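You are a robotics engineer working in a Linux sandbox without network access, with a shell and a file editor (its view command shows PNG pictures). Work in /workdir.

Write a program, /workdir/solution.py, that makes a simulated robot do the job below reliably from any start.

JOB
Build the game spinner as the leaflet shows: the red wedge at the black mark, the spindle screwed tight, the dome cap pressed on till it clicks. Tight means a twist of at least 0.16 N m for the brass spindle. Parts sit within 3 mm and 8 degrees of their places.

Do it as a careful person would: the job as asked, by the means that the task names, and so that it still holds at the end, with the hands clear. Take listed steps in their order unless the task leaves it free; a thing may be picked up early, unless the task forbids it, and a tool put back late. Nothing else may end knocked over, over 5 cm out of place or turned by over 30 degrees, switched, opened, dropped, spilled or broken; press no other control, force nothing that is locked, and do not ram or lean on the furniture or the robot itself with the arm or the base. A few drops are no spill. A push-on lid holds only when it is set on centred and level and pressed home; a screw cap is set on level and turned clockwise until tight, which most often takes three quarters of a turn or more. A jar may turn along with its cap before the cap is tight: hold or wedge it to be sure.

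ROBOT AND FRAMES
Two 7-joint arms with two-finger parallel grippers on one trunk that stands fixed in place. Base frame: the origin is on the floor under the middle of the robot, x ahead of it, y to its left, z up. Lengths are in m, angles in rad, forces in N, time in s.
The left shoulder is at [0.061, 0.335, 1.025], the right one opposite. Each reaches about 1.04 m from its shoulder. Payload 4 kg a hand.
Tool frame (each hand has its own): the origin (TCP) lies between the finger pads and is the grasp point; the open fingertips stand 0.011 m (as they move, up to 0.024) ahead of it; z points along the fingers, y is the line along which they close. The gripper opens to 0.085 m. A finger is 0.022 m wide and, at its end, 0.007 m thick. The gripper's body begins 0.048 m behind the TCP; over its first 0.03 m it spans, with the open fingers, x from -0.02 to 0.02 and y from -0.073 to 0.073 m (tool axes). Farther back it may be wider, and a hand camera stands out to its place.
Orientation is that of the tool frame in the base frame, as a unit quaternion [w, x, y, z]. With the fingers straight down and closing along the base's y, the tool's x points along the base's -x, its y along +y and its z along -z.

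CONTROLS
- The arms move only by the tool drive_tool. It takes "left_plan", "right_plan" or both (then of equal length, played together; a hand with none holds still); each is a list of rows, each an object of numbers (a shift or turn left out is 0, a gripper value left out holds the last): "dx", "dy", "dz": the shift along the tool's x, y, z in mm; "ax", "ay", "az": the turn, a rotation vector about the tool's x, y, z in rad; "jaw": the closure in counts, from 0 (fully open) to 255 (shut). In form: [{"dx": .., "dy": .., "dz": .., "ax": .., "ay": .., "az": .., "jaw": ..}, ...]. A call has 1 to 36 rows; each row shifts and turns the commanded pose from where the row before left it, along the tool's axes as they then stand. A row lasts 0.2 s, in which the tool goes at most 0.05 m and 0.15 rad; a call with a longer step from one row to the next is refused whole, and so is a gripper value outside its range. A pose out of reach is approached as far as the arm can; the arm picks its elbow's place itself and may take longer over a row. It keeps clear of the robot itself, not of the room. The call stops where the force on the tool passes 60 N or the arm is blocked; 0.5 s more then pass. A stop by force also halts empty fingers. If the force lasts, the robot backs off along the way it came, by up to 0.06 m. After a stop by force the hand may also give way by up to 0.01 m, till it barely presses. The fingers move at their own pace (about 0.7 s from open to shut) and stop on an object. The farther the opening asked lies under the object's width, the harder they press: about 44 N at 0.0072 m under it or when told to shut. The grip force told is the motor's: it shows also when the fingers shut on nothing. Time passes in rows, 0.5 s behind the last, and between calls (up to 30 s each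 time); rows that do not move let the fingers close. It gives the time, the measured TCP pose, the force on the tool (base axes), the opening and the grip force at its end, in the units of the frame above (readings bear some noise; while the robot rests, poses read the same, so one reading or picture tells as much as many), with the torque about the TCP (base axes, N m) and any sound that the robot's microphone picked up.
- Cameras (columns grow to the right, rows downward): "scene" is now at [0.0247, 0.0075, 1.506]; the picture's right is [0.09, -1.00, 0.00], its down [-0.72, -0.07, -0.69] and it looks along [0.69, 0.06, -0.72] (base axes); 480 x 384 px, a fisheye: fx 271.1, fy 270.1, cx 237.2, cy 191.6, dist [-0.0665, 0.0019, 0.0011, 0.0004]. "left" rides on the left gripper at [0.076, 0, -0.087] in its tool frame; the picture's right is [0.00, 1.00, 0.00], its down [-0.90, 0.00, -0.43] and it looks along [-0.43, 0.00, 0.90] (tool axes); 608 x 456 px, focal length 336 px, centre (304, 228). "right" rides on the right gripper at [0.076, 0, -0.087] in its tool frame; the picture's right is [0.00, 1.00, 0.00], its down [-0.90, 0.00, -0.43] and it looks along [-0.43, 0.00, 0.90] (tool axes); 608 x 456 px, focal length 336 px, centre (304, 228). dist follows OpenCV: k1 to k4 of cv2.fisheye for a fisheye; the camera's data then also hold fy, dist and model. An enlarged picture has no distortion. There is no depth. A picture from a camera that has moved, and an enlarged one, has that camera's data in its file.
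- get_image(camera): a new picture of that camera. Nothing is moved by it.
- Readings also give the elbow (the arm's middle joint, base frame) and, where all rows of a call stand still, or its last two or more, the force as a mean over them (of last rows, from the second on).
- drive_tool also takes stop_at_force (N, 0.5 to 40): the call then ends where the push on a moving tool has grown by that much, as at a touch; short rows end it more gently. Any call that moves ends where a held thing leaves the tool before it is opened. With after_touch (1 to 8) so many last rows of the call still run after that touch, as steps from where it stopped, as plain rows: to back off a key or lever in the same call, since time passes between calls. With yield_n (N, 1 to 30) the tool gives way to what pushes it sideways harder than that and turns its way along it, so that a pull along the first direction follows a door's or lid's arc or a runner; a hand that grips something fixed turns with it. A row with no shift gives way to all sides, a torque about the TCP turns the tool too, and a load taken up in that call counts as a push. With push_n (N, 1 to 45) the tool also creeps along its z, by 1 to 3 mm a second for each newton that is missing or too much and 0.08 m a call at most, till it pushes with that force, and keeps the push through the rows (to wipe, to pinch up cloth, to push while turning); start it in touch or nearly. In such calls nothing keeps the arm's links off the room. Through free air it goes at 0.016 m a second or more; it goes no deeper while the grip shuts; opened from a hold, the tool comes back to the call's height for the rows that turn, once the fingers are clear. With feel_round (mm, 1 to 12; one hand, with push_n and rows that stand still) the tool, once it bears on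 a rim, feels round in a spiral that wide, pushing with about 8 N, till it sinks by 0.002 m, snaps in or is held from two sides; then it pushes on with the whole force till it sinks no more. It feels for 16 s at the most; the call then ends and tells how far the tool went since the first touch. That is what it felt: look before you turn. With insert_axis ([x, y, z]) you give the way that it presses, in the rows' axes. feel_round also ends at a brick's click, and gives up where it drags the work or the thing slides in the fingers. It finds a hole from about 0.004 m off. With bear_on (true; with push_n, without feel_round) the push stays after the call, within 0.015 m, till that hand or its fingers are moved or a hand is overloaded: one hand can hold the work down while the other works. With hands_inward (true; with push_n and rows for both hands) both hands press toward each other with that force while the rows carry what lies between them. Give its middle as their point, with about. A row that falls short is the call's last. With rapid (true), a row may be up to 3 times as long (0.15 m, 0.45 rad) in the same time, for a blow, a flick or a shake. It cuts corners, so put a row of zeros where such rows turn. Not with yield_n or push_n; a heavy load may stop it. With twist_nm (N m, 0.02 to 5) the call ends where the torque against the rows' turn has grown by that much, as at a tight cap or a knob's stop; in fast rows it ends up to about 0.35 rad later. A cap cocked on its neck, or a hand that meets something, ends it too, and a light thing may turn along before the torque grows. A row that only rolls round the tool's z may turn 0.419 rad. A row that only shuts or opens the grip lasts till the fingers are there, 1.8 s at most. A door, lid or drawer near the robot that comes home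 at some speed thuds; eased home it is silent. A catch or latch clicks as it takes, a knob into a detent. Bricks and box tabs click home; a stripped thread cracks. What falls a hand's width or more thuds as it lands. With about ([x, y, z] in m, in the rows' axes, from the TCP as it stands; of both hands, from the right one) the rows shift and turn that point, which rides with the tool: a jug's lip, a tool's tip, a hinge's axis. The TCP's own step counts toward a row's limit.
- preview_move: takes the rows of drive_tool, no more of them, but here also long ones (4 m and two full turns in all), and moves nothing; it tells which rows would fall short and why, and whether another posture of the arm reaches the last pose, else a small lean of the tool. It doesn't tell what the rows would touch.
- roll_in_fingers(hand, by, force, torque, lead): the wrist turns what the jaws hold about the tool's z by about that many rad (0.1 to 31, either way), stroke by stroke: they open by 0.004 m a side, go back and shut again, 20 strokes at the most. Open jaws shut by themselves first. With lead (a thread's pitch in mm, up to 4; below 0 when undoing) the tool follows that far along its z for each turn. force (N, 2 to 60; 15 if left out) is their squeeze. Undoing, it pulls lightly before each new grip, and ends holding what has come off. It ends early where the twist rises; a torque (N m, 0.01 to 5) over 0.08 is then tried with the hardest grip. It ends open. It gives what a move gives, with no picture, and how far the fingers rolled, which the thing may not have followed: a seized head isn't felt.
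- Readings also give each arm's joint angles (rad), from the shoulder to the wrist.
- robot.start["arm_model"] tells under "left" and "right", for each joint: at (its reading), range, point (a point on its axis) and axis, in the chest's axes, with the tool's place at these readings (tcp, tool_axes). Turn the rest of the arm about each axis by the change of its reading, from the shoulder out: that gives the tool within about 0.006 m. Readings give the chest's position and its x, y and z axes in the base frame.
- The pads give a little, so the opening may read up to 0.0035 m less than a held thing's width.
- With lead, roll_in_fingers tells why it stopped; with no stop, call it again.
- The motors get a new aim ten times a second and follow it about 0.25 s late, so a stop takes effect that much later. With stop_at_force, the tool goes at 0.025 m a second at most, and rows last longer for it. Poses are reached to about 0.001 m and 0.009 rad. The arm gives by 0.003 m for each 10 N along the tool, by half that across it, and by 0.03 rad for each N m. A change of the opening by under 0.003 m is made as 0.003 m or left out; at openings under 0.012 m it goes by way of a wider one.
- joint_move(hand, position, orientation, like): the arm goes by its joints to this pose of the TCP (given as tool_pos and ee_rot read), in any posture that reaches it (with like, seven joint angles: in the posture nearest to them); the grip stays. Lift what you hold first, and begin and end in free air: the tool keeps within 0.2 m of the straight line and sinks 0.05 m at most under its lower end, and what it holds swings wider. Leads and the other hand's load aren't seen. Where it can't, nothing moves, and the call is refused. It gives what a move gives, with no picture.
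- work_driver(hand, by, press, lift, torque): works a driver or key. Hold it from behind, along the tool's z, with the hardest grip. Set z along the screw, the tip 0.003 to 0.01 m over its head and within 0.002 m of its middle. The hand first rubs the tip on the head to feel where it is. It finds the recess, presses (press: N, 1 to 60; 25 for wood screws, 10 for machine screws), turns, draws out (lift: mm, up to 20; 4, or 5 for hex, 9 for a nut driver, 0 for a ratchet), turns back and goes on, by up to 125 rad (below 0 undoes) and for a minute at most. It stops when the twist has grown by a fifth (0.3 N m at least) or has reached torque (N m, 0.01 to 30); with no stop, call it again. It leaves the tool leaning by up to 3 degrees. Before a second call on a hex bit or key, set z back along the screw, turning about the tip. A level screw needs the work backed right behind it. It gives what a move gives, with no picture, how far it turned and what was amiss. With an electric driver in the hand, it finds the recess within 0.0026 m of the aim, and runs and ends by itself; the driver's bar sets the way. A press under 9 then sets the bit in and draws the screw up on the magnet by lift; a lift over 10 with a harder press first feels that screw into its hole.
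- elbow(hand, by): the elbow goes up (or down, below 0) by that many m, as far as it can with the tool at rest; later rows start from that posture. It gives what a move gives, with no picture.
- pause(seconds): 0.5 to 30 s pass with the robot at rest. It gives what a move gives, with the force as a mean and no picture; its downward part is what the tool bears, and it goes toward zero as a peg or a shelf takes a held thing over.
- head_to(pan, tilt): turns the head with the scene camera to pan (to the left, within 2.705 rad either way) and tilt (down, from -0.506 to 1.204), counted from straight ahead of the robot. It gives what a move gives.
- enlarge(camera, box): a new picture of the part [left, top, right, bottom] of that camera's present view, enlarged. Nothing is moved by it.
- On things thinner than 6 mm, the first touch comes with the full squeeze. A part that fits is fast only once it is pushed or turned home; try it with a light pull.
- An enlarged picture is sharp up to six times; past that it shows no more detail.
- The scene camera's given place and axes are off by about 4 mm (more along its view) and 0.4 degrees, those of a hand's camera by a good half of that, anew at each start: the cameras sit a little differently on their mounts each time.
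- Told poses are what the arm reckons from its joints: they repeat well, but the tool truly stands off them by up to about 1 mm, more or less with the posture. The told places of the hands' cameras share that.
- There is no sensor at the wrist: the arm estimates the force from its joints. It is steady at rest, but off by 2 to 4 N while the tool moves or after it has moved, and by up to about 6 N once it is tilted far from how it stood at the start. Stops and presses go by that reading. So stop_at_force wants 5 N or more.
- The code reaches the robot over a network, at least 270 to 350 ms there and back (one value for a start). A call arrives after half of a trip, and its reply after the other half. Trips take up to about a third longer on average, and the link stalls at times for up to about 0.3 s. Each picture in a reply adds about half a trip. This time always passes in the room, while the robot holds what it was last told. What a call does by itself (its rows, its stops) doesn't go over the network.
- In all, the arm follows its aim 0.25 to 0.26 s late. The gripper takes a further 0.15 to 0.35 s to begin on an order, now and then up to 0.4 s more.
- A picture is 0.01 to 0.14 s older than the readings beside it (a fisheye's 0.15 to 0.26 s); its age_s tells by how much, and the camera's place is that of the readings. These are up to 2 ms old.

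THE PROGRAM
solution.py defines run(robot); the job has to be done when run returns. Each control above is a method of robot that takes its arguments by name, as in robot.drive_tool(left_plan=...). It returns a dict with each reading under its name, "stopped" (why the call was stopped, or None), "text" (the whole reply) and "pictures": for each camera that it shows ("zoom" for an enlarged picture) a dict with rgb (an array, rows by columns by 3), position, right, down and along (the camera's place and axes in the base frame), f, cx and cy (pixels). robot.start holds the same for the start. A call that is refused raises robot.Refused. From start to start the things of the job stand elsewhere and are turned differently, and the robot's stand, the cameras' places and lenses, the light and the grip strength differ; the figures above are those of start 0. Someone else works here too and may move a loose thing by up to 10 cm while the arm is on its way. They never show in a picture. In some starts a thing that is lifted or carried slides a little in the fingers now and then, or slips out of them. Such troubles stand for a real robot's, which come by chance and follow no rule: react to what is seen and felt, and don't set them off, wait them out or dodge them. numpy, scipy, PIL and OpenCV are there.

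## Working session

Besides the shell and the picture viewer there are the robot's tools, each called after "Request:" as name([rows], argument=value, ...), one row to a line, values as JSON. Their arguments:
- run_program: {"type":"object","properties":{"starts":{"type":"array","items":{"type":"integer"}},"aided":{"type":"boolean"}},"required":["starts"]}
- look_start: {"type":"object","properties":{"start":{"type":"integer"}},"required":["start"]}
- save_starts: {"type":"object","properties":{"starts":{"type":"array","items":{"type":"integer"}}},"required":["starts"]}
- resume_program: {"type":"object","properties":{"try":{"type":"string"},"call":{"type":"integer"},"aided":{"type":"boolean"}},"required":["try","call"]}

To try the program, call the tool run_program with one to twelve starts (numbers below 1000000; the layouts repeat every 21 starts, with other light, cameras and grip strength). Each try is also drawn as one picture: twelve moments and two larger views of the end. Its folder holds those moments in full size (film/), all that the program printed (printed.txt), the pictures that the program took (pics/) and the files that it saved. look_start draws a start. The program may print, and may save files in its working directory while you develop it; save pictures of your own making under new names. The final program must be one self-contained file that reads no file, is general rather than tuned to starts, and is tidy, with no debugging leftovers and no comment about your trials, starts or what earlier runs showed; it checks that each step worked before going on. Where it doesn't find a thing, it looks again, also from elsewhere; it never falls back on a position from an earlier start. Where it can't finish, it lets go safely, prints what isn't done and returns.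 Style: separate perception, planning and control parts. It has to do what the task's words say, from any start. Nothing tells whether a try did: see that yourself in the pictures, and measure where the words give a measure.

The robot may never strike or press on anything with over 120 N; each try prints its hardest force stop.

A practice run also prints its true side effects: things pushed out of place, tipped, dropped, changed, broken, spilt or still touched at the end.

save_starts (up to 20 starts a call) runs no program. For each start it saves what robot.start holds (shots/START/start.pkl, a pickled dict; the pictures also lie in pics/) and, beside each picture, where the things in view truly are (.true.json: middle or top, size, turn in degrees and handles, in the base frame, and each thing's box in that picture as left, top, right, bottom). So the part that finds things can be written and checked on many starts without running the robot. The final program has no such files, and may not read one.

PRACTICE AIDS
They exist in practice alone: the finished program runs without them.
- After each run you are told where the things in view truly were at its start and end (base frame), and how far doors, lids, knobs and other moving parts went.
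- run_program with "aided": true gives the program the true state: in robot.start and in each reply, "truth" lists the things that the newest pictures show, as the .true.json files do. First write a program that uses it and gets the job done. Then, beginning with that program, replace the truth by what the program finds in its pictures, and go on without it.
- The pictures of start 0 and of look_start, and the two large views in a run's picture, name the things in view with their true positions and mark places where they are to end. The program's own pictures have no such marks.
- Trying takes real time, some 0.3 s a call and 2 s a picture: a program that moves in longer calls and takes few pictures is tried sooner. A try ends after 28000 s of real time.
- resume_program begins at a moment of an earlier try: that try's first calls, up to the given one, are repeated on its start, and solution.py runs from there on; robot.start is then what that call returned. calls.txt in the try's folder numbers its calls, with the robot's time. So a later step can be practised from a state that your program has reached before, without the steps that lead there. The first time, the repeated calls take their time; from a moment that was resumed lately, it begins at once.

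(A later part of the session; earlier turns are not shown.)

Request:
run_program(starts=[119,5034,140,141,142,143,144,145,146,147,148,149])

```text
start 119: the program ran to its end; ended at 1168 s after 443 calls; force stops 0; side effects: none; picture: runs/035_start119/film.png
truly, at the start (base frame, m): spinner base middle [0.7, 0.366, 0.783], turned -91.0 degrees; red game wedge middle [0.695, 0.538, 0.774], turned -91.0 degrees; teal game wedge middle [0.795, 0.193, 0.774], turned -91.0 degrees; yellow game wedge middle [0.689, 0.098, 0.774], turned -91.0 degrees; purple game wedge middle [0.801, 0.633, 0.774], turned -91.0 degrees; green game wedge middle [0.794, 0.097, 0.774], turned -91.0 degrees; pink game wedge middle [0.69, 0.194, 0.774], turned -91.0 degrees; blue game wedge middle [0.8, 0.537, 0.774], turned -91.0 degrees; orange game wedge middle [0.696, 0.634, 0.774], turned -91.0 degrees; nylon bush middle [0.487, 0.311, 0.755], turned -174.0 degrees; spinner arrow middle [0.588, 0.59, 0.767], turned -91.0 degrees; top collar middle [0.452, 0.263, 0.754], turned -106.0 degrees; brass spindle middle [0.515, 0.303, 0.763], turned -176.0 degrees; dome cap middle [0.474, 0.084, 0.76], turned -42.0 degrees
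truly, at the end (base frame, m): spinner base middle [0.698, 0.367, 0.783], turned -91.0 degrees; red game wedge middle [0.649, 0.368, 0.796], turned 89.0 degrees; teal game wedge middle [0.667, 0.409, 0.796], turned 44.0 degrees; yellow game wedge middle [0.708, 0.425, 0.796], turned -1.0 degrees; purple game wedge middle [0.749, 0.407, 0.796], turned -46.0 degrees; green game wedge middle [0.765, 0.366, 0.796], turned -91.0 degrees; pink game wedge middle [0.748, 0.325, 0.796], turned -136.0 degrees; blue game wedge middle [0.707, 0.308, 0.796], turned 179.0 degrees; orange game wedge middle [0.666, 0.327, 0.796], turned 134.0 degrees; nylon bush middle [0.708, 0.367, 0.82], turned -159.0 degrees; spinner arrow middle [0.708, 0.367, 0.831], turned -91.0 degrees; top collar middle [0.708, 0.367, 0.842], turned -91.0 degrees; brass spindle middle [0.708, 0.367, 0.825], turned -154.0 degrees; dome cap middle [0.708, 0.367, 0.86], turned 1.0 degrees; spinner board middle [0.695, 0.366, 0.755], turned -91.0 degrees; spinner leaflet middle [0.984, 0.37, 0.883], turned -90.0 degrees
Trying again: the fingers met something on their way down to the spindle.

start 5034: the program ran to its end; ended at 1039 s after 384 calls; force stops 0; side effects: none; picture: runs/035_start5034/film.png
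truly, at the start (base frame, m): spinner base middle [0.645, 0.37, 0.783], turned -90.0 degrees; red game wedge middle [0.637, 0.542, 0.774], turned -90.0 degrees; teal game wedge middle [0.742, 0.198, 0.774], turned -90.0 degrees; yellow game wedge middle [0.637, 0.102, 0.774], turned -90.0 degrees; purple game wedge middle [0.742, 0.638, 0.774], turned -90.0 degrees; green game wedge middle [0.742, 0.102, 0.774], turned -90.0 degrees; pink game wedge middle [0.637, 0.198, 0.774], turned -90.0 degrees; blue game wedge middle [0.742, 0.542, 0.774], turned -90.0 degrees; orange game wedge middle [0.637, 0.638, 0.774], turned -90.0 degrees; nylon bush middle [0.53, 0.171, 0.766], turned -90.0 degrees; spinner arrow middle [0.53, 0.592, 0.767], turned -90.0 degrees; top collar middle [0.439, 0.256, 0.754], turned -75.0 degrees; brass spindle middle [0.44, 0.189, 0.763], turned 42.0 degrees; dome cap middle [0.53, 0.079, 0.771], turned -90.0 degrees; spinner board middle [0.64, 0.37, 0.755], turned -90.0 degrees
truly, at the end (base frame, m): spinner base middle [0.644, 0.37, 0.783], turned -90.0 degrees; red game wedge middle [0.596, 0.37, 0.796], turned 89.0 degrees; teal game wedge middle [0.614, 0.411, 0.796], turned 44.0 degrees; yellow game wedge middle [0.655, 0.428, 0.796], turned 0.0 degrees; purple game wedge middle [0.695, 0.411, 0.796], turned -46.0 degrees; green game wedge middle [0.712, 0.37, 0.796], turned -90.0 degrees; pink game wedge middle [0.695, 0.329, 0.796], turned -135.0 degrees; blue game wedge middle [0.655, 0.312, 0.796], turned 180.0 degrees; orange game wedge middle [0.614, 0.329, 0.796], turned 135.0 degrees; nylon bush middle [0.655, 0.369, 0.82], turned -59.0 degrees; spinner arrow middle [0.655, 0.37, 0.831], turned -90.0 degrees; top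 collar middle [0.654, 0.369, 0.842], turned -61.0 degrees; brass spindle middle [0.654, 0.37, 0.825], turned 96.0 degrees; dome cap middle [0.654, 0.37, 0.86], turned -59.0 degrees; spinner board middle [0.64, 0.37, 0.755], turned -90.0 degrees; spinner leaflet middle [0.934, 0.37, 0.883], turned -90.0 degrees
Trying again: the purple wedge is no longer where it was.

start 140: the program ran to its end; ended at 1000 s after 369 calls; force stops 0; side effects: none; picture: runs/035_start140/film.png
truly, at the start (base frame, m): spinner base middle [0.7, 0.366, 0.783], turned -91.0 degrees; red game wedge middle [0.695, 0.538, 0.774], turned -91.0 degrees; teal game wedge middle [0.795, 0.193, 0.774], turned -91.0 degrees; yellow game wedge middle [0.689, 0.098, 0.774], turned -91.0 degrees; purple game wedge middle [0.801, 0.633, 0.774], turned -91.0 degrees; green game wedge middle [0.794, 0.097, 0.774], turned -91.0 degrees; pink game wedge middle [0.69, 0.194, 0.774], turned -91.0 degrees; blue game wedge middle [0.8, 0.537, 0.774], turned -91.0 degrees; orange game wedge middle [0.696, 0.634, 0.774], turned -91.0 degrees; nylon bush middle [0.487, 0.311, 0.755], turned -174.0 degrees; spinner arrow middle [0.588, 0.59, 0.767], turned -91.0 degrees; top collar middle [0.452, 0.263, 0.754], turned -106.0 degrees; brass spindle middle [0.515, 0.303, 0.763], turned -176.0 degrees; dome cap middle [0.474, 0.084, 0.76], turned -42.0 degrees; spinner board middle [0.695, 0.366, 0.755], turned -91.0 degrees
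truly, at the end (base frame, m): spinner base middle [0.696, 0.364, 0.783], turned -92.0 degrees; red game wedge middle [0.648, 0.366, 0.796], turned 88.0 degrees; teal game wedge middle [0.666, 0.406, 0.796], turned 43.0 degrees; yellow game wedge middle [0.707, 0.422, 0.796], turned -2.0 degrees; purple game wedge middle [0.748, 0.404, 0.796], turned -47.0 degrees; green game wedge middle [0.764, 0.362, 0.796], turned -92.0 degrees; pink game wedge middle [0.745, 0.322, 0.796], turned -137.0 degrees; blue game wedge middle [0.704, 0.306, 0.796], turned 178.0 degrees; orange game wedge middle [0.664, 0.325, 0.796], turned 133.0 degrees; nylon bush middle [0.707, 0.364, 0.82], turned -167.0 degrees; spinner arrow middle [0.707, 0.364, 0.831], turned -91.0 degrees; top collar middle [0.706, 0.364, 0.842], turned -92.0 degrees; brass spindle middle [0.706, 0.364, 0.825], turned 26.0 degrees; dome cap middle [0.706, 0.364, 0.86], turned 0.0 degrees; spinner board middle [0.695, 0.366, 0.755], turned -91.0 degrees; spinner leaflet middle [0.984, 0.37, 0.883], turned -90.0 degrees

start 141: the program ran to its end; ended at 1005 s after 365 calls; force stops 0; side effects: none; picture: runs/035_start141/film.png
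truly, at the start (base frame, m): spinner base middle [0.645, 0.37, 0.783], turned -90.0 degrees; red game wedge middle [0.637, 0.542, 0.774], turned -90.0 degrees; teal game wedge middle [0.742, 0.198, 0.774], turned -90.0 degrees; yellow game wedge middle [0.637, 0.102, 0.774], turned -90.0 degrees; purple game wedge middle [0.742, 0.638, 0.774], turned -90.0 degrees; green game wedge middle [0.742, 0.102, 0.774], turned -90.0 degrees; pink game wedge middle [0.637, 0.198, 0.774], turned -90.0 degrees; blue game wedge middle [0.742, 0.542, 0.774], turned -90.0 degrees; orange game wedge middle [0.637, 0.638, 0.774], turned -90.0 degrees; nylon bush middle [0.53, 0.171, 0.766], turned -90.0 degrees; spinner arrow middle [0.53, 0.592, 0.767], turned -90.0 degrees; top collar middle [0.439, 0.256, 0.754], turned -75.0 degrees; brass spindle middle [0.44, 0.189, 0.763], turned 42.0 degrees; dome cap middle [0.53, 0.079, 0.771], turned -90.0 degrees; spinner board middle [0.64, 0.37, 0.755], turned -90.0 degrees
truly, at the end (base frame, m): spinner base middle [0.645, 0.37, 0.783], turned -90.0 degrees; red game wedge middle [0.596, 0.371, 0.796], turned 90.0 degrees; teal game wedge middle [0.614, 0.411, 0.796], turned 45.0 degrees; yellow game wedge middle [0.655, 0.428, 0.796], turned 0.0 degrees; purple game wedge middle [0.695, 0.41, 0.796], turned -45.0 degrees; green game wedge middle [0.713, 0.371, 0.796], turned -90.0 degrees; pink game wedge middle [0.695, 0.329, 0.796], turned -135.0 degrees; blue game wedge middle [0.654, 0.312, 0.796], turned 180.0 degrees; orange game wedge middle [0.614, 0.33, 0.796], turned 135.0 degrees; nylon bush middle [0.655, 0.37, 0.82], turned -60.0 degrees; spinner arrow middle [0.655, 0.37, 0.831], turned -90.0 degrees; top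 collar middle [0.654, 0.371, 0.842], turned -61.0 degrees; brass spindle middle [0.655, 0.37, 0.825], turned 93.0 degrees; dome cap middle [0.655, 0.37, 0.86], turned -60.0 degrees; spinner board middle [0.64, 0.37, 0.755], turned -90.0 degrees; spinner leaflet middle [0.934, 0.37, 0.883], turned -90.0 degrees

start 142: the program ran to its end; ended at 1039 s after 374 calls; force stops 0; side effects: none; picture: runs/035_start142/film.png
truly, at the start (base frame, m): spinner base middle [0.595, 0.37, 0.783], turned -90.0 degrees; red game wedge middle [0.587, 0.542, 0.774], turned -90.0 degrees; teal game wedge middle [0.692, 0.198, 0.774], turned -90.0 degrees; yellow game wedge middle [0.587, 0.102, 0.774], turned -90.0 degrees; purple game wedge middle [0.692, 0.638, 0.774], turned -90.0 degrees; green game wedge middle [0.692, 0.102, 0.774], turned -90.0 degrees; pink game wedge middle [0.587, 0.198, 0.774], turned -90.0 degrees; blue game wedge middle [0.692, 0.542, 0.774], turned -90.0 degrees; orange game wedge middle [0.587, 0.638, 0.774], turned -90.0 degrees; nylon bush middle [0.387, 0.373, 0.755], turned 101.0 degrees; spinner arrow middle [0.48, 0.592, 0.767], turned -90.0 degrees; top collar middle [0.429, 0.355, 0.76], turned 87.0 degrees; brass spindle middle [0.433, 0.291, 0.765], turned -150.0 degrees; dome cap middle [0.295, 0.249, 0.76], turned 177.0 degrees; spinner board middle [0.59, 0.37, 0.755], turned -90.0 degrees
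truly, at the end (base frame, m): spinner base middle [0.595, 0.37, 0.783], turned -90.0 degrees; red game wedge middle [0.548, 0.37, 0.796], turned 90.0 degrees; teal game wedge middle [0.564, 0.41, 0.796], turned 45.0 degrees; yellow game wedge middle [0.605, 0.428, 0.796], turned 0.0 degrees; purple game wedge middle [0.646, 0.41, 0.796], turned -45.0 degrees; green game wedge middle [0.663, 0.369, 0.796], turned -90.0 degrees; pink game wedge middle [0.647, 0.329, 0.796], turned -135.0 degrees; blue game wedge middle [0.605, 0.311, 0.796], turned -180.0 degrees; orange game wedge middle [0.564, 0.328, 0.796], turned 135.0 degrees; nylon bush middle [0.605, 0.369, 0.82], turned 117.0 degrees; spinner arrow middle [0.605, 0.369, 0.831], turned -90.0 degrees; top collar middle [0.606, 0.37, 0.842], turned 35.0 degrees; brass spindle middle [0.605, 0.37, 0.825], turned -75.0 degrees; dome cap middle [0.605, 0.37, 0.86], turned 57.0 degrees; spinner board middle [0.59, 0.37, 0.755], turned -90.0 degrees; spinner leaflet middle [0.864, 0.468, 0.883], turned -90.0 degrees

start 143: the program ran to its end; ended at 962 s after 364 calls; force stops 0; side effects: none; picture: runs/035_start143/film.png
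truly, at the start (base frame, m): spinner base middle [0.695, 0.37, 0.783], turned -90.0 degrees; red game wedge middle [0.685, 0.538, 0.774], turned -169.0 degrees; teal game wedge middle [0.792, 0.198, 0.774], turned -90.0 degrees; yellow game wedge middle [0.687, 0.102, 0.774], turned -90.0 degrees; purple game wedge middle [0.792, 0.638, 0.774], turned -90.0 degrees; green game wedge middle [0.792, 0.102, 0.774], turned -90.0 degrees; pink game wedge middle [0.687, 0.198, 0.774], turned -90.0 degrees; blue game wedge middle [0.794, 0.545, 0.774], turned 100.0 degrees; orange game wedge middle [0.687, 0.638, 0.774], turned -90.0 degrees; nylon bush middle [0.534, 0.316, 0.762], turned -117.0 degrees; spinner arrow middle [0.58, 0.592, 0.767], turned -90.0 degrees; top collar middle [0.493, 0.149, 0.754], turned 144.0 degrees; brass spindle middle [0.453, 0.168, 0.763], turned -111.0 degrees; dome cap middle [0.58, 0.079, 0.771], turned -90.0 degrees; spinner board middle [0.69, 0.37, 0.755], turned -90.0 degrees
truly, at the end (base frame, m): spinner base middle [0.695, 0.37, 0.783], turned -90.0 degrees; red game wedge middle [0.646, 0.371, 0.796], turned 90.0 degrees; teal game wedge middle [0.664, 0.411, 0.796], turned 45.0 degrees; yellow game wedge middle [0.705, 0.428, 0.796], turned 0.0 degrees; purple game wedge middle [0.745, 0.411, 0.796], turned -45.0 degrees; green game wedge middle [0.763, 0.37, 0.796], turned -90.0 degrees; pink game wedge middle [0.746, 0.329, 0.796], turned -136.0 degrees; blue game wedge middle [0.704, 0.312, 0.796], turned 180.0 degrees; orange game wedge middle [0.663, 0.329, 0.796], turned 135.0 degrees; nylon bush middle [0.704, 0.37, 0.82], turned 118.0 degrees; spinner arrow middle [0.705, 0.37, 0.831], turned -90.0 degrees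; top collar middle [0.705, 0.37, 0.842], turned 174.0 degrees; brass spindle middle [0.705, 0.37, 0.825], turned 122.0 degrees; dome cap middle [0.705, 0.37, 0.86], turned -60.0 degrees; spinner board middle [0.69, 0.37, 0.755], turned -90.0 degrees; spinner leaflet middle [0.978, 0.395, 0.883], turned -90.0 degrees

start 144: the program ran to its end; ended at 1018 s after 372 calls; force stops 0; side effects: none; picture: runs/035_start144/film.png
truly, at the start (base frame, m): spinner base middle [0.665, 0.363, 0.783], turned -90.0 degrees; red game wedge middle [0.658, 0.535, 0.774], turned -90.0 degrees; teal game wedge middle [0.761, 0.191, 0.774], turned -90.0 degrees; yellow game wedge middle [0.655, 0.095, 0.774], turned -90.0 degrees; purple game wedge middle [0.763, 0.631, 0.774], turned -90.0 degrees; green game wedge middle [0.76, 0.095, 0.774], turned -90.0 degrees; pink game wedge middle [0.656, 0.191, 0.774], turned -90.0 degrees; blue game wedge middle [0.763, 0.535, 0.774], turned -90.0 degrees; orange game wedge middle [0.658, 0.631, 0.774], turned -90.0 degrees; nylon bush middle [0.549, 0.165, 0.766], turned -90.0 degrees; spinner arrow middle [0.551, 0.586, 0.767], turned -90.0 degrees; top collar middle [0.378, 0.322, 0.754], turned -179.0 degrees; brass spindle middle [0.448, 0.232, 0.763], turned -117.0 degrees; dome cap middle [0.457, 0.143, 0.76], turned 127.0 degrees; spinner board middle [0.66, 0.363, 0.755], turned -90.0 degrees
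truly, at the end (base frame, m): spinner base middle [0.664, 0.364, 0.783], turned -90.0 degrees; red game wedge middle [0.616, 0.364, 0.796], turned 90.0 degrees; teal game wedge middle [0.633, 0.406, 0.796], turned 45.0 degrees; yellow game wedge middle [0.674, 0.421, 0.796], turned 0.0 degrees; purple game wedge middle [0.715, 0.404, 0.796], turned -45.0 degrees; green game wedge middle [0.732, 0.363, 0.796], turned -90.0 degrees; pink game wedge middle [0.714, 0.323, 0.796], turned -135.0 degrees; blue game wedge middle [0.674, 0.305, 0.796], turned 180.0 degrees; orange game wedge middle [0.632, 0.323, 0.796], turned 135.0 degrees; nylon bush middle [0.674, 0.364, 0.82], turned 96.0 degrees; spinner arrow middle [0.673, 0.364, 0.831], turned -90.0 degrees; top collar middle [0.674, 0.363, 0.842], turned -150.0 degrees; brass spindle middle [0.674, 0.364, 0.825], turned 123.0 degrees; dome cap middle [0.674, 0.364, 0.86], turned 157.0 degrees; spinner board middle [0.66, 0.363, 0.755], turned -90.0 degrees; spinner leaflet middle [0.934, 0.37, 0.883], turned -90.0 degrees

start 145: the program ran to its end; ended at 1009 s after 385 calls; force stops 0; side effects: none; picture: runs/035_start145/film.png
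truly, at the start (base frame, m): spinner base middle [0.645, 0.37, 0.783], turned -90.0 degrees; red game wedge middle [0.601, 0.54, 0.774], turned -11.0 degrees; teal game wedge middle [0.742, 0.198, 0.774], turned -90.0 degrees; yellow game wedge middle [0.637, 0.102, 0.774], turned -90.0 degrees; purple game wedge middle [0.742, 0.638, 0.774], turned -90.0 degrees; green game wedge middle [0.742, 0.102, 0.774], turned -90.0 degrees; pink game wedge middle [0.637, 0.198, 0.774], turned -90.0 degrees; blue game wedge middle [0.742, 0.542, 0.774], turned -90.0 degrees; orange game wedge middle [0.637, 0.638, 0.774], turned -90.0 degrees; nylon bush middle [0.805, 0.286, 0.755], turned -86.0 degrees; spinner arrow middle [0.53, 0.592, 0.767], turned -90.0 degrees; top collar middle [0.458, 0.15, 0.754], turned -29.0 degrees; brass spindle middle [0.433, 0.243, 0.763], turned 136.0 degrees; dome cap middle [0.53, 0.079, 0.771], turned -90.0 degrees; spinner board middle [0.64, 0.37, 0.755], turned -90.0 degrees
truly, at the end (base frame, m): spinner base middle [0.646, 0.37, 0.783], turned -90.0 degrees; red game wedge middle [0.598, 0.37, 0.796], turned 90.0 degrees; teal game wedge middle [0.615, 0.411, 0.796], turned 45.0 degrees; yellow game wedge middle [0.656, 0.427, 0.796], turned 0.0 degrees; purple game wedge middle [0.697, 0.41, 0.796], turned -45.0 degrees; green game wedge middle [0.714, 0.369, 0.796], turned -90.0 degrees; pink game wedge middle [0.697, 0.329, 0.796], turned -136.0 degrees; blue game wedge middle [0.656, 0.311, 0.796], turned 180.0 degrees; orange game wedge middle [0.614, 0.329, 0.796], turned 135.0 degrees; nylon bush middle [0.656, 0.369, 0.82], turned 154.0 degrees; spinner arrow middle [0.656, 0.369, 0.831], turned -90.0 degrees;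 top collar middle [0.656, 0.369, 0.842], turned -4.0 degrees; brass spindle middle [0.656, 0.37, 0.825], turned -89.0 degrees; dome cap middle [0.656, 0.37, 0.86], turned -60.0 degrees; spinner board middle [0.64, 0.37, 0.755], turned -90.0 degrees; spinner leaflet middle [0.934, 0.37, 0.883], turned -90.0 degrees
Trying again: the green wedge is no longer where it was.

start 146: the program ran to its end; ended at 1083 s after 409 calls; force stops 0; side effects: none; picture: runs/035_start146/film.png
truly, at the start (base frame, m): spinner base middle [0.715, 0.364, 0.783], turned -88.0 degrees; red game wedge middle [0.703, 0.536, 0.774], turned -88.0 degrees; teal game wedge middle [0.817, 0.195, 0.774], turned -88.0 degrees; yellow game wedge middle [0.714, 0.096, 0.774], turned -88.0 degrees; purple game wedge middle [0.805, 0.635, 0.774], turned -88.0 degrees; green game wedge middle [0.819, 0.099, 0.774], turned -88.0 degrees; pink game wedge middle [0.712, 0.192, 0.774], turned -88.0 degrees; blue game wedge middle [0.8, 0.54, 0.774], turned 165.0 degrees; orange game wedge middle [0.7, 0.632, 0.774], turned -88.0 degrees; nylon bush middle [0.5, 0.437, 0.755], turned 129.0 degrees; spinner arrow middle [0.594, 0.583, 0.767], turned -88.0 degrees; top collar middle [0.388, 0.206, 0.754], turned 82.0 degrees; brass spindle middle [0.55, 0.284, 0.774], turned 157.0 degrees; dome cap middle [0.608, 0.07, 0.771], turned -88.0 degrees; spinner board middle [0.71, 0.364, 0.755], turned -88.0 degrees
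truly, at the end (base frame, m): spinner base middle [0.715, 0.364, 0.783], turned -88.0 degrees; red game wedge middle [0.667, 0.363, 0.796], turned 91.0 degrees; teal game wedge middle [0.683, 0.405, 0.796], turned 46.0 degrees; yellow game wedge middle [0.723, 0.423, 0.796], turned 2.0 degrees; purple game wedge middle [0.765, 0.407, 0.796], turned -43.0 degrees; green game wedge middle [0.783, 0.366, 0.796], turned -88.0 degrees; pink game wedge middle [0.767, 0.325, 0.796], turned -133.0 degrees; blue game wedge middle [0.726, 0.307, 0.796], turned -178.0 degrees; orange game wedge middle [0.684, 0.322, 0.796], turned 136.0 degrees; nylon bush middle [0.724, 0.364, 0.82], turned 118.0 degrees; spinner arrow middle [0.725, 0.365, 0.831], turned -89.0 degrees; top collar middle [0.724, 0.365, 0.842], turned -52.0 degrees; brass spindle middle [0.725, 0.364, 0.825], turned 37.0 degrees; dome cap middle [0.725, 0.364, 0.86], turned -72.0 degrees; spinner board middle [0.71, 0.364, 0.755], turned -88.0 degrees; spinner leaflet middle [0.984, 0.37, 0.883], turned -90.0 degrees
Trying again: the red wedge is no longer where it was.

start 147: the program ran to its end; ended at 972 s after 378 calls; force stops 0; side effects: none; picture: runs/035_start147/film.png
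truly, at the start (base frame, m): spinner base middle [0.695, 0.37, 0.783], turned -90.0 degrees; red game wedge middle [0.687, 0.542, 0.774], turned -90.0 degrees; teal game wedge middle [0.792, 0.198, 0.774], turned -90.0 degrees; yellow game wedge middle [0.687, 0.102, 0.774], turned -90.0 degrees; purple game wedge middle [0.792, 0.638, 0.774], turned -90.0 degrees; green game wedge middle [0.792, 0.102, 0.774], turned -90.0 degrees; pink game wedge middle [0.687, 0.198, 0.774], turned -90.0 degrees; blue game wedge middle [0.792, 0.542, 0.774], turned -90.0 degrees; orange game wedge middle [0.687, 0.638, 0.774], turned -90.0 degrees; nylon bush middle [0.534, 0.342, 0.762], turned -178.0 degrees; spinner arrow middle [0.58, 0.592, 0.767], turned -90.0 degrees; top collar middle [0.485, 0.187, 0.754], turned 148.0 degrees; brass spindle middle [0.58, 0.22, 0.795], turned -90.0 degrees; dome cap middle [0.388, 0.279, 0.76], turned 130.0 degrees
truly, at the end (base frame, m): spinner base middle [0.695, 0.37, 0.783], turned -90.0 degrees; red game wedge middle [0.647, 0.371, 0.796], turned 90.0 degrees; teal game wedge middle [0.664, 0.412, 0.796], turned 45.0 degrees; yellow game wedge middle [0.704, 0.429, 0.796], turned 0.0 degrees; purple game wedge middle [0.746, 0.411, 0.796], turned -45.0 degrees; green game wedge middle [0.763, 0.371, 0.796], turned -90.0 degrees; pink game wedge middle [0.745, 0.33, 0.796], turned -135.0 degrees; blue game wedge middle [0.704, 0.312, 0.796], turned -180.0 degrees; orange game wedge middle [0.664, 0.33, 0.796], turned 135.0 degrees; nylon bush middle [0.705, 0.371, 0.82], turned 48.0 degrees; spinner arrow middle [0.705, 0.371, 0.831], turned -90.0 degrees; top collar middle [0.705, 0.37, 0.842], turned 177.0 degrees; brass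 spindle middle [0.705, 0.37, 0.825], turned -75.0 degrees; dome cap middle [0.705, 0.37, 0.86], turned 129.0 degrees; spinner board middle [0.69, 0.37, 0.755], turned -90.0 degrees; spinner leaflet middle [0.972, 0.398, 0.883], turned -87.0 degrees

start 148: the program ran to its end; ended at 984 s after 367 calls; force stops 0; side effects: none; picture: runs/035_start148/film.png
truly, at the start (base frame, m): spinner base middle [0.595, 0.37, 0.783], turned -90.0 degrees; red game wedge middle [0.587, 0.542, 0.774], turned -90.0 degrees; teal game wedge middle [0.692, 0.198, 0.774], turned -90.0 degrees; yellow game wedge middle [0.587, 0.102, 0.774], turned -90.0 degrees; purple game wedge middle [0.692, 0.638, 0.774], turned -90.0 degrees; green game wedge middle [0.692, 0.102, 0.774], turned -90.0 degrees; pink game wedge middle [0.587, 0.198, 0.774], turned -90.0 degrees; blue game wedge middle [0.692, 0.542, 0.774], turned -90.0 degrees; orange game wedge middle [0.587, 0.638, 0.774], turned -90.0 degrees; nylon bush middle [0.408, 0.431, 0.755], turned 105.0 degrees; spinner arrow middle [0.48, 0.592, 0.767], turned -90.0 degrees; top collar middle [0.291, 0.363, 0.754], turned 122.0 degrees; brass spindle middle [0.322, 0.399, 0.763], turned -158.0 degrees; dome cap middle [0.33, 0.266, 0.76], turned -139.0 degrees; spinner board middle [0.59, 0.37, 0.755], turned -90.0 degrees
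truly, at the end (base frame, m): spinner base middle [0.595, 0.37, 0.783], turned -90.0 degrees; red game wedge middle [0.547, 0.37, 0.796], turned 90.0 degrees; teal game wedge middle [0.563, 0.411, 0.796], turned 45.0 degrees; yellow game wedge middle [0.604, 0.428, 0.796], turned 0.0 degrees; purple game wedge middle [0.645, 0.41, 0.796], turned -45.0 degrees; green game wedge middle [0.662, 0.37, 0.796], turned -90.0 degrees; pink game wedge middle [0.645, 0.33, 0.796], turned -135.0 degrees; blue game wedge middle [0.605, 0.312, 0.796], turned -179.0 degrees; orange game wedge middle [0.564, 0.329, 0.796], turned 135.0 degrees; nylon bush middle [0.605, 0.37, 0.82], turned 105.0 degrees; spinner arrow middle [0.605, 0.37, 0.831], turned -90.0 degrees; top collar middle [0.605, 0.369, 0.842], turned -14.0 degrees; brass spindle middle [0.605, 0.37, 0.825], turned 132.0 degrees; dome cap middle [0.605, 0.37, 0.86], turned 130.0 degrees; spinner board middle [0.59, 0.37, 0.755], turned -90.0 degrees; spinner leaflet middle [0.857, 0.406, 0.883], turned -89.0 degrees

start 149: the program ran to its end; ended at 1000 s after 370 calls; force stops 0; side effects: none; picture: runs/035_start149/film.png
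truly, at the start (base frame, m): spinner base middle [0.66, 0.359, 0.783], turned -90.0 degrees; red game wedge middle [0.615, 0.538, 0.774], turned -97.0 degrees; teal game wedge middle [0.757, 0.187, 0.774], turned -90.0 degrees; yellow game wedge middle [0.652, 0.091, 0.774], turned -90.0 degrees; purple game wedge middle [0.757, 0.627, 0.774], turned -90.0 degrees; green game wedge middle [0.757, 0.091, 0.774], turned -90.0 degrees; pink game wedge middle [0.652, 0.187, 0.774], turned -90.0 degrees; blue game wedge middle [0.757, 0.531, 0.774], turned -90.0 degrees; orange game wedge middle [0.652, 0.627, 0.774], turned -90.0 degrees; nylon bush middle [0.434, 0.307, 0.755], turned -159.0 degrees; spinner arrow middle [0.545, 0.581, 0.767], turned -90.0 degrees; top collar middle [0.546, 0.114, 0.765], turned -90.0 degrees; brass spindle middle [0.444, 0.259, 0.763], turned -1.0 degrees; dome cap middle [0.439, 0.204, 0.76], turned -38.0 degrees; spinner board middle [0.655, 0.359, 0.755], turned -90.0 degrees
truly, at the end (base frame, m): spinner base middle [0.66, 0.359, 0.783], turned -90.0 degrees; red game wedge middle [0.612, 0.359, 0.796], turned 89.0 degrees; teal game wedge middle [0.629, 0.4, 0.796], turned 45.0 degrees; yellow game wedge middle [0.67, 0.417, 0.796], turned 0.0 degrees; purple game wedge middle [0.711, 0.4, 0.796], turned -45.0 degrees; green game wedge middle [0.728, 0.36, 0.796], turned -90.0 degrees; pink game wedge middle [0.71, 0.319, 0.796], turned -135.0 degrees; blue game wedge middle [0.669, 0.301, 0.796], turned 180.0 degrees; orange game wedge middle [0.629, 0.319, 0.796], turned 135.0 degrees; nylon bush middle [0.67, 0.36, 0.82], turned -145.0 degrees; spinner arrow middle [0.67, 0.359, 0.831], turned -90.0 degrees; top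 collar middle [0.669, 0.36, 0.842], turned -61.0 degrees; brass spindle middle [0.67, 0.359, 0.825], turned 87.0 degrees; dome cap middle [0.67, 0.359, 0.86], turned -9.0 degrees; spinner board middle [0.656, 0.359, 0.755], turned -90.0 degrees; spinner leaflet middle [0.923, 0.382, 0.883], turned -90.0 degrees
```

```bash
cd /workdir; md5sum solution.py dev/final_v3.py runs/035_start149/solution.py; for d in runs/035_*; do echo "$d: $(cat $d/printed.txt | tr '\n' '|')"; done; grep -n -i -E "open\(|pickle|truth|start [0-9]|debug|TODO" solution.py; ls runs/035_start145/film
```

```text
c08f3119b11c5684a42d701014277079  solution.py
c08f3119b11c5684a42d701014277079  dev/final_v3.py
c08f3119b11c5684a42d701014277079  runs/035_start149/solution.py
runs/035_start119: Trying again: the fingers met something on their way down to the spindle.|
runs/035_start140: 
runs/035_start141: 
runs/035_start142: 
runs/035_start143: 
runs/035_start144: 
runs/035_start145: Trying again: the green wedge is no longer where it was.|
runs/035_start146: Trying again: the red wedge is no longer where it was.|
runs/035_start147: 
runs/035_start148: 
runs/035_start149: 
runs/035_start5034: Trying again: the purple wedge is no longer where it was.|
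00_0s.png
01_31s.png
02_60s.png
03_102s.png
04_137s.png
05_191s.png
06_247s.png
07_355s.png
08_525s.png
09_683s.png
10_847s.png
11_1009s.png
```

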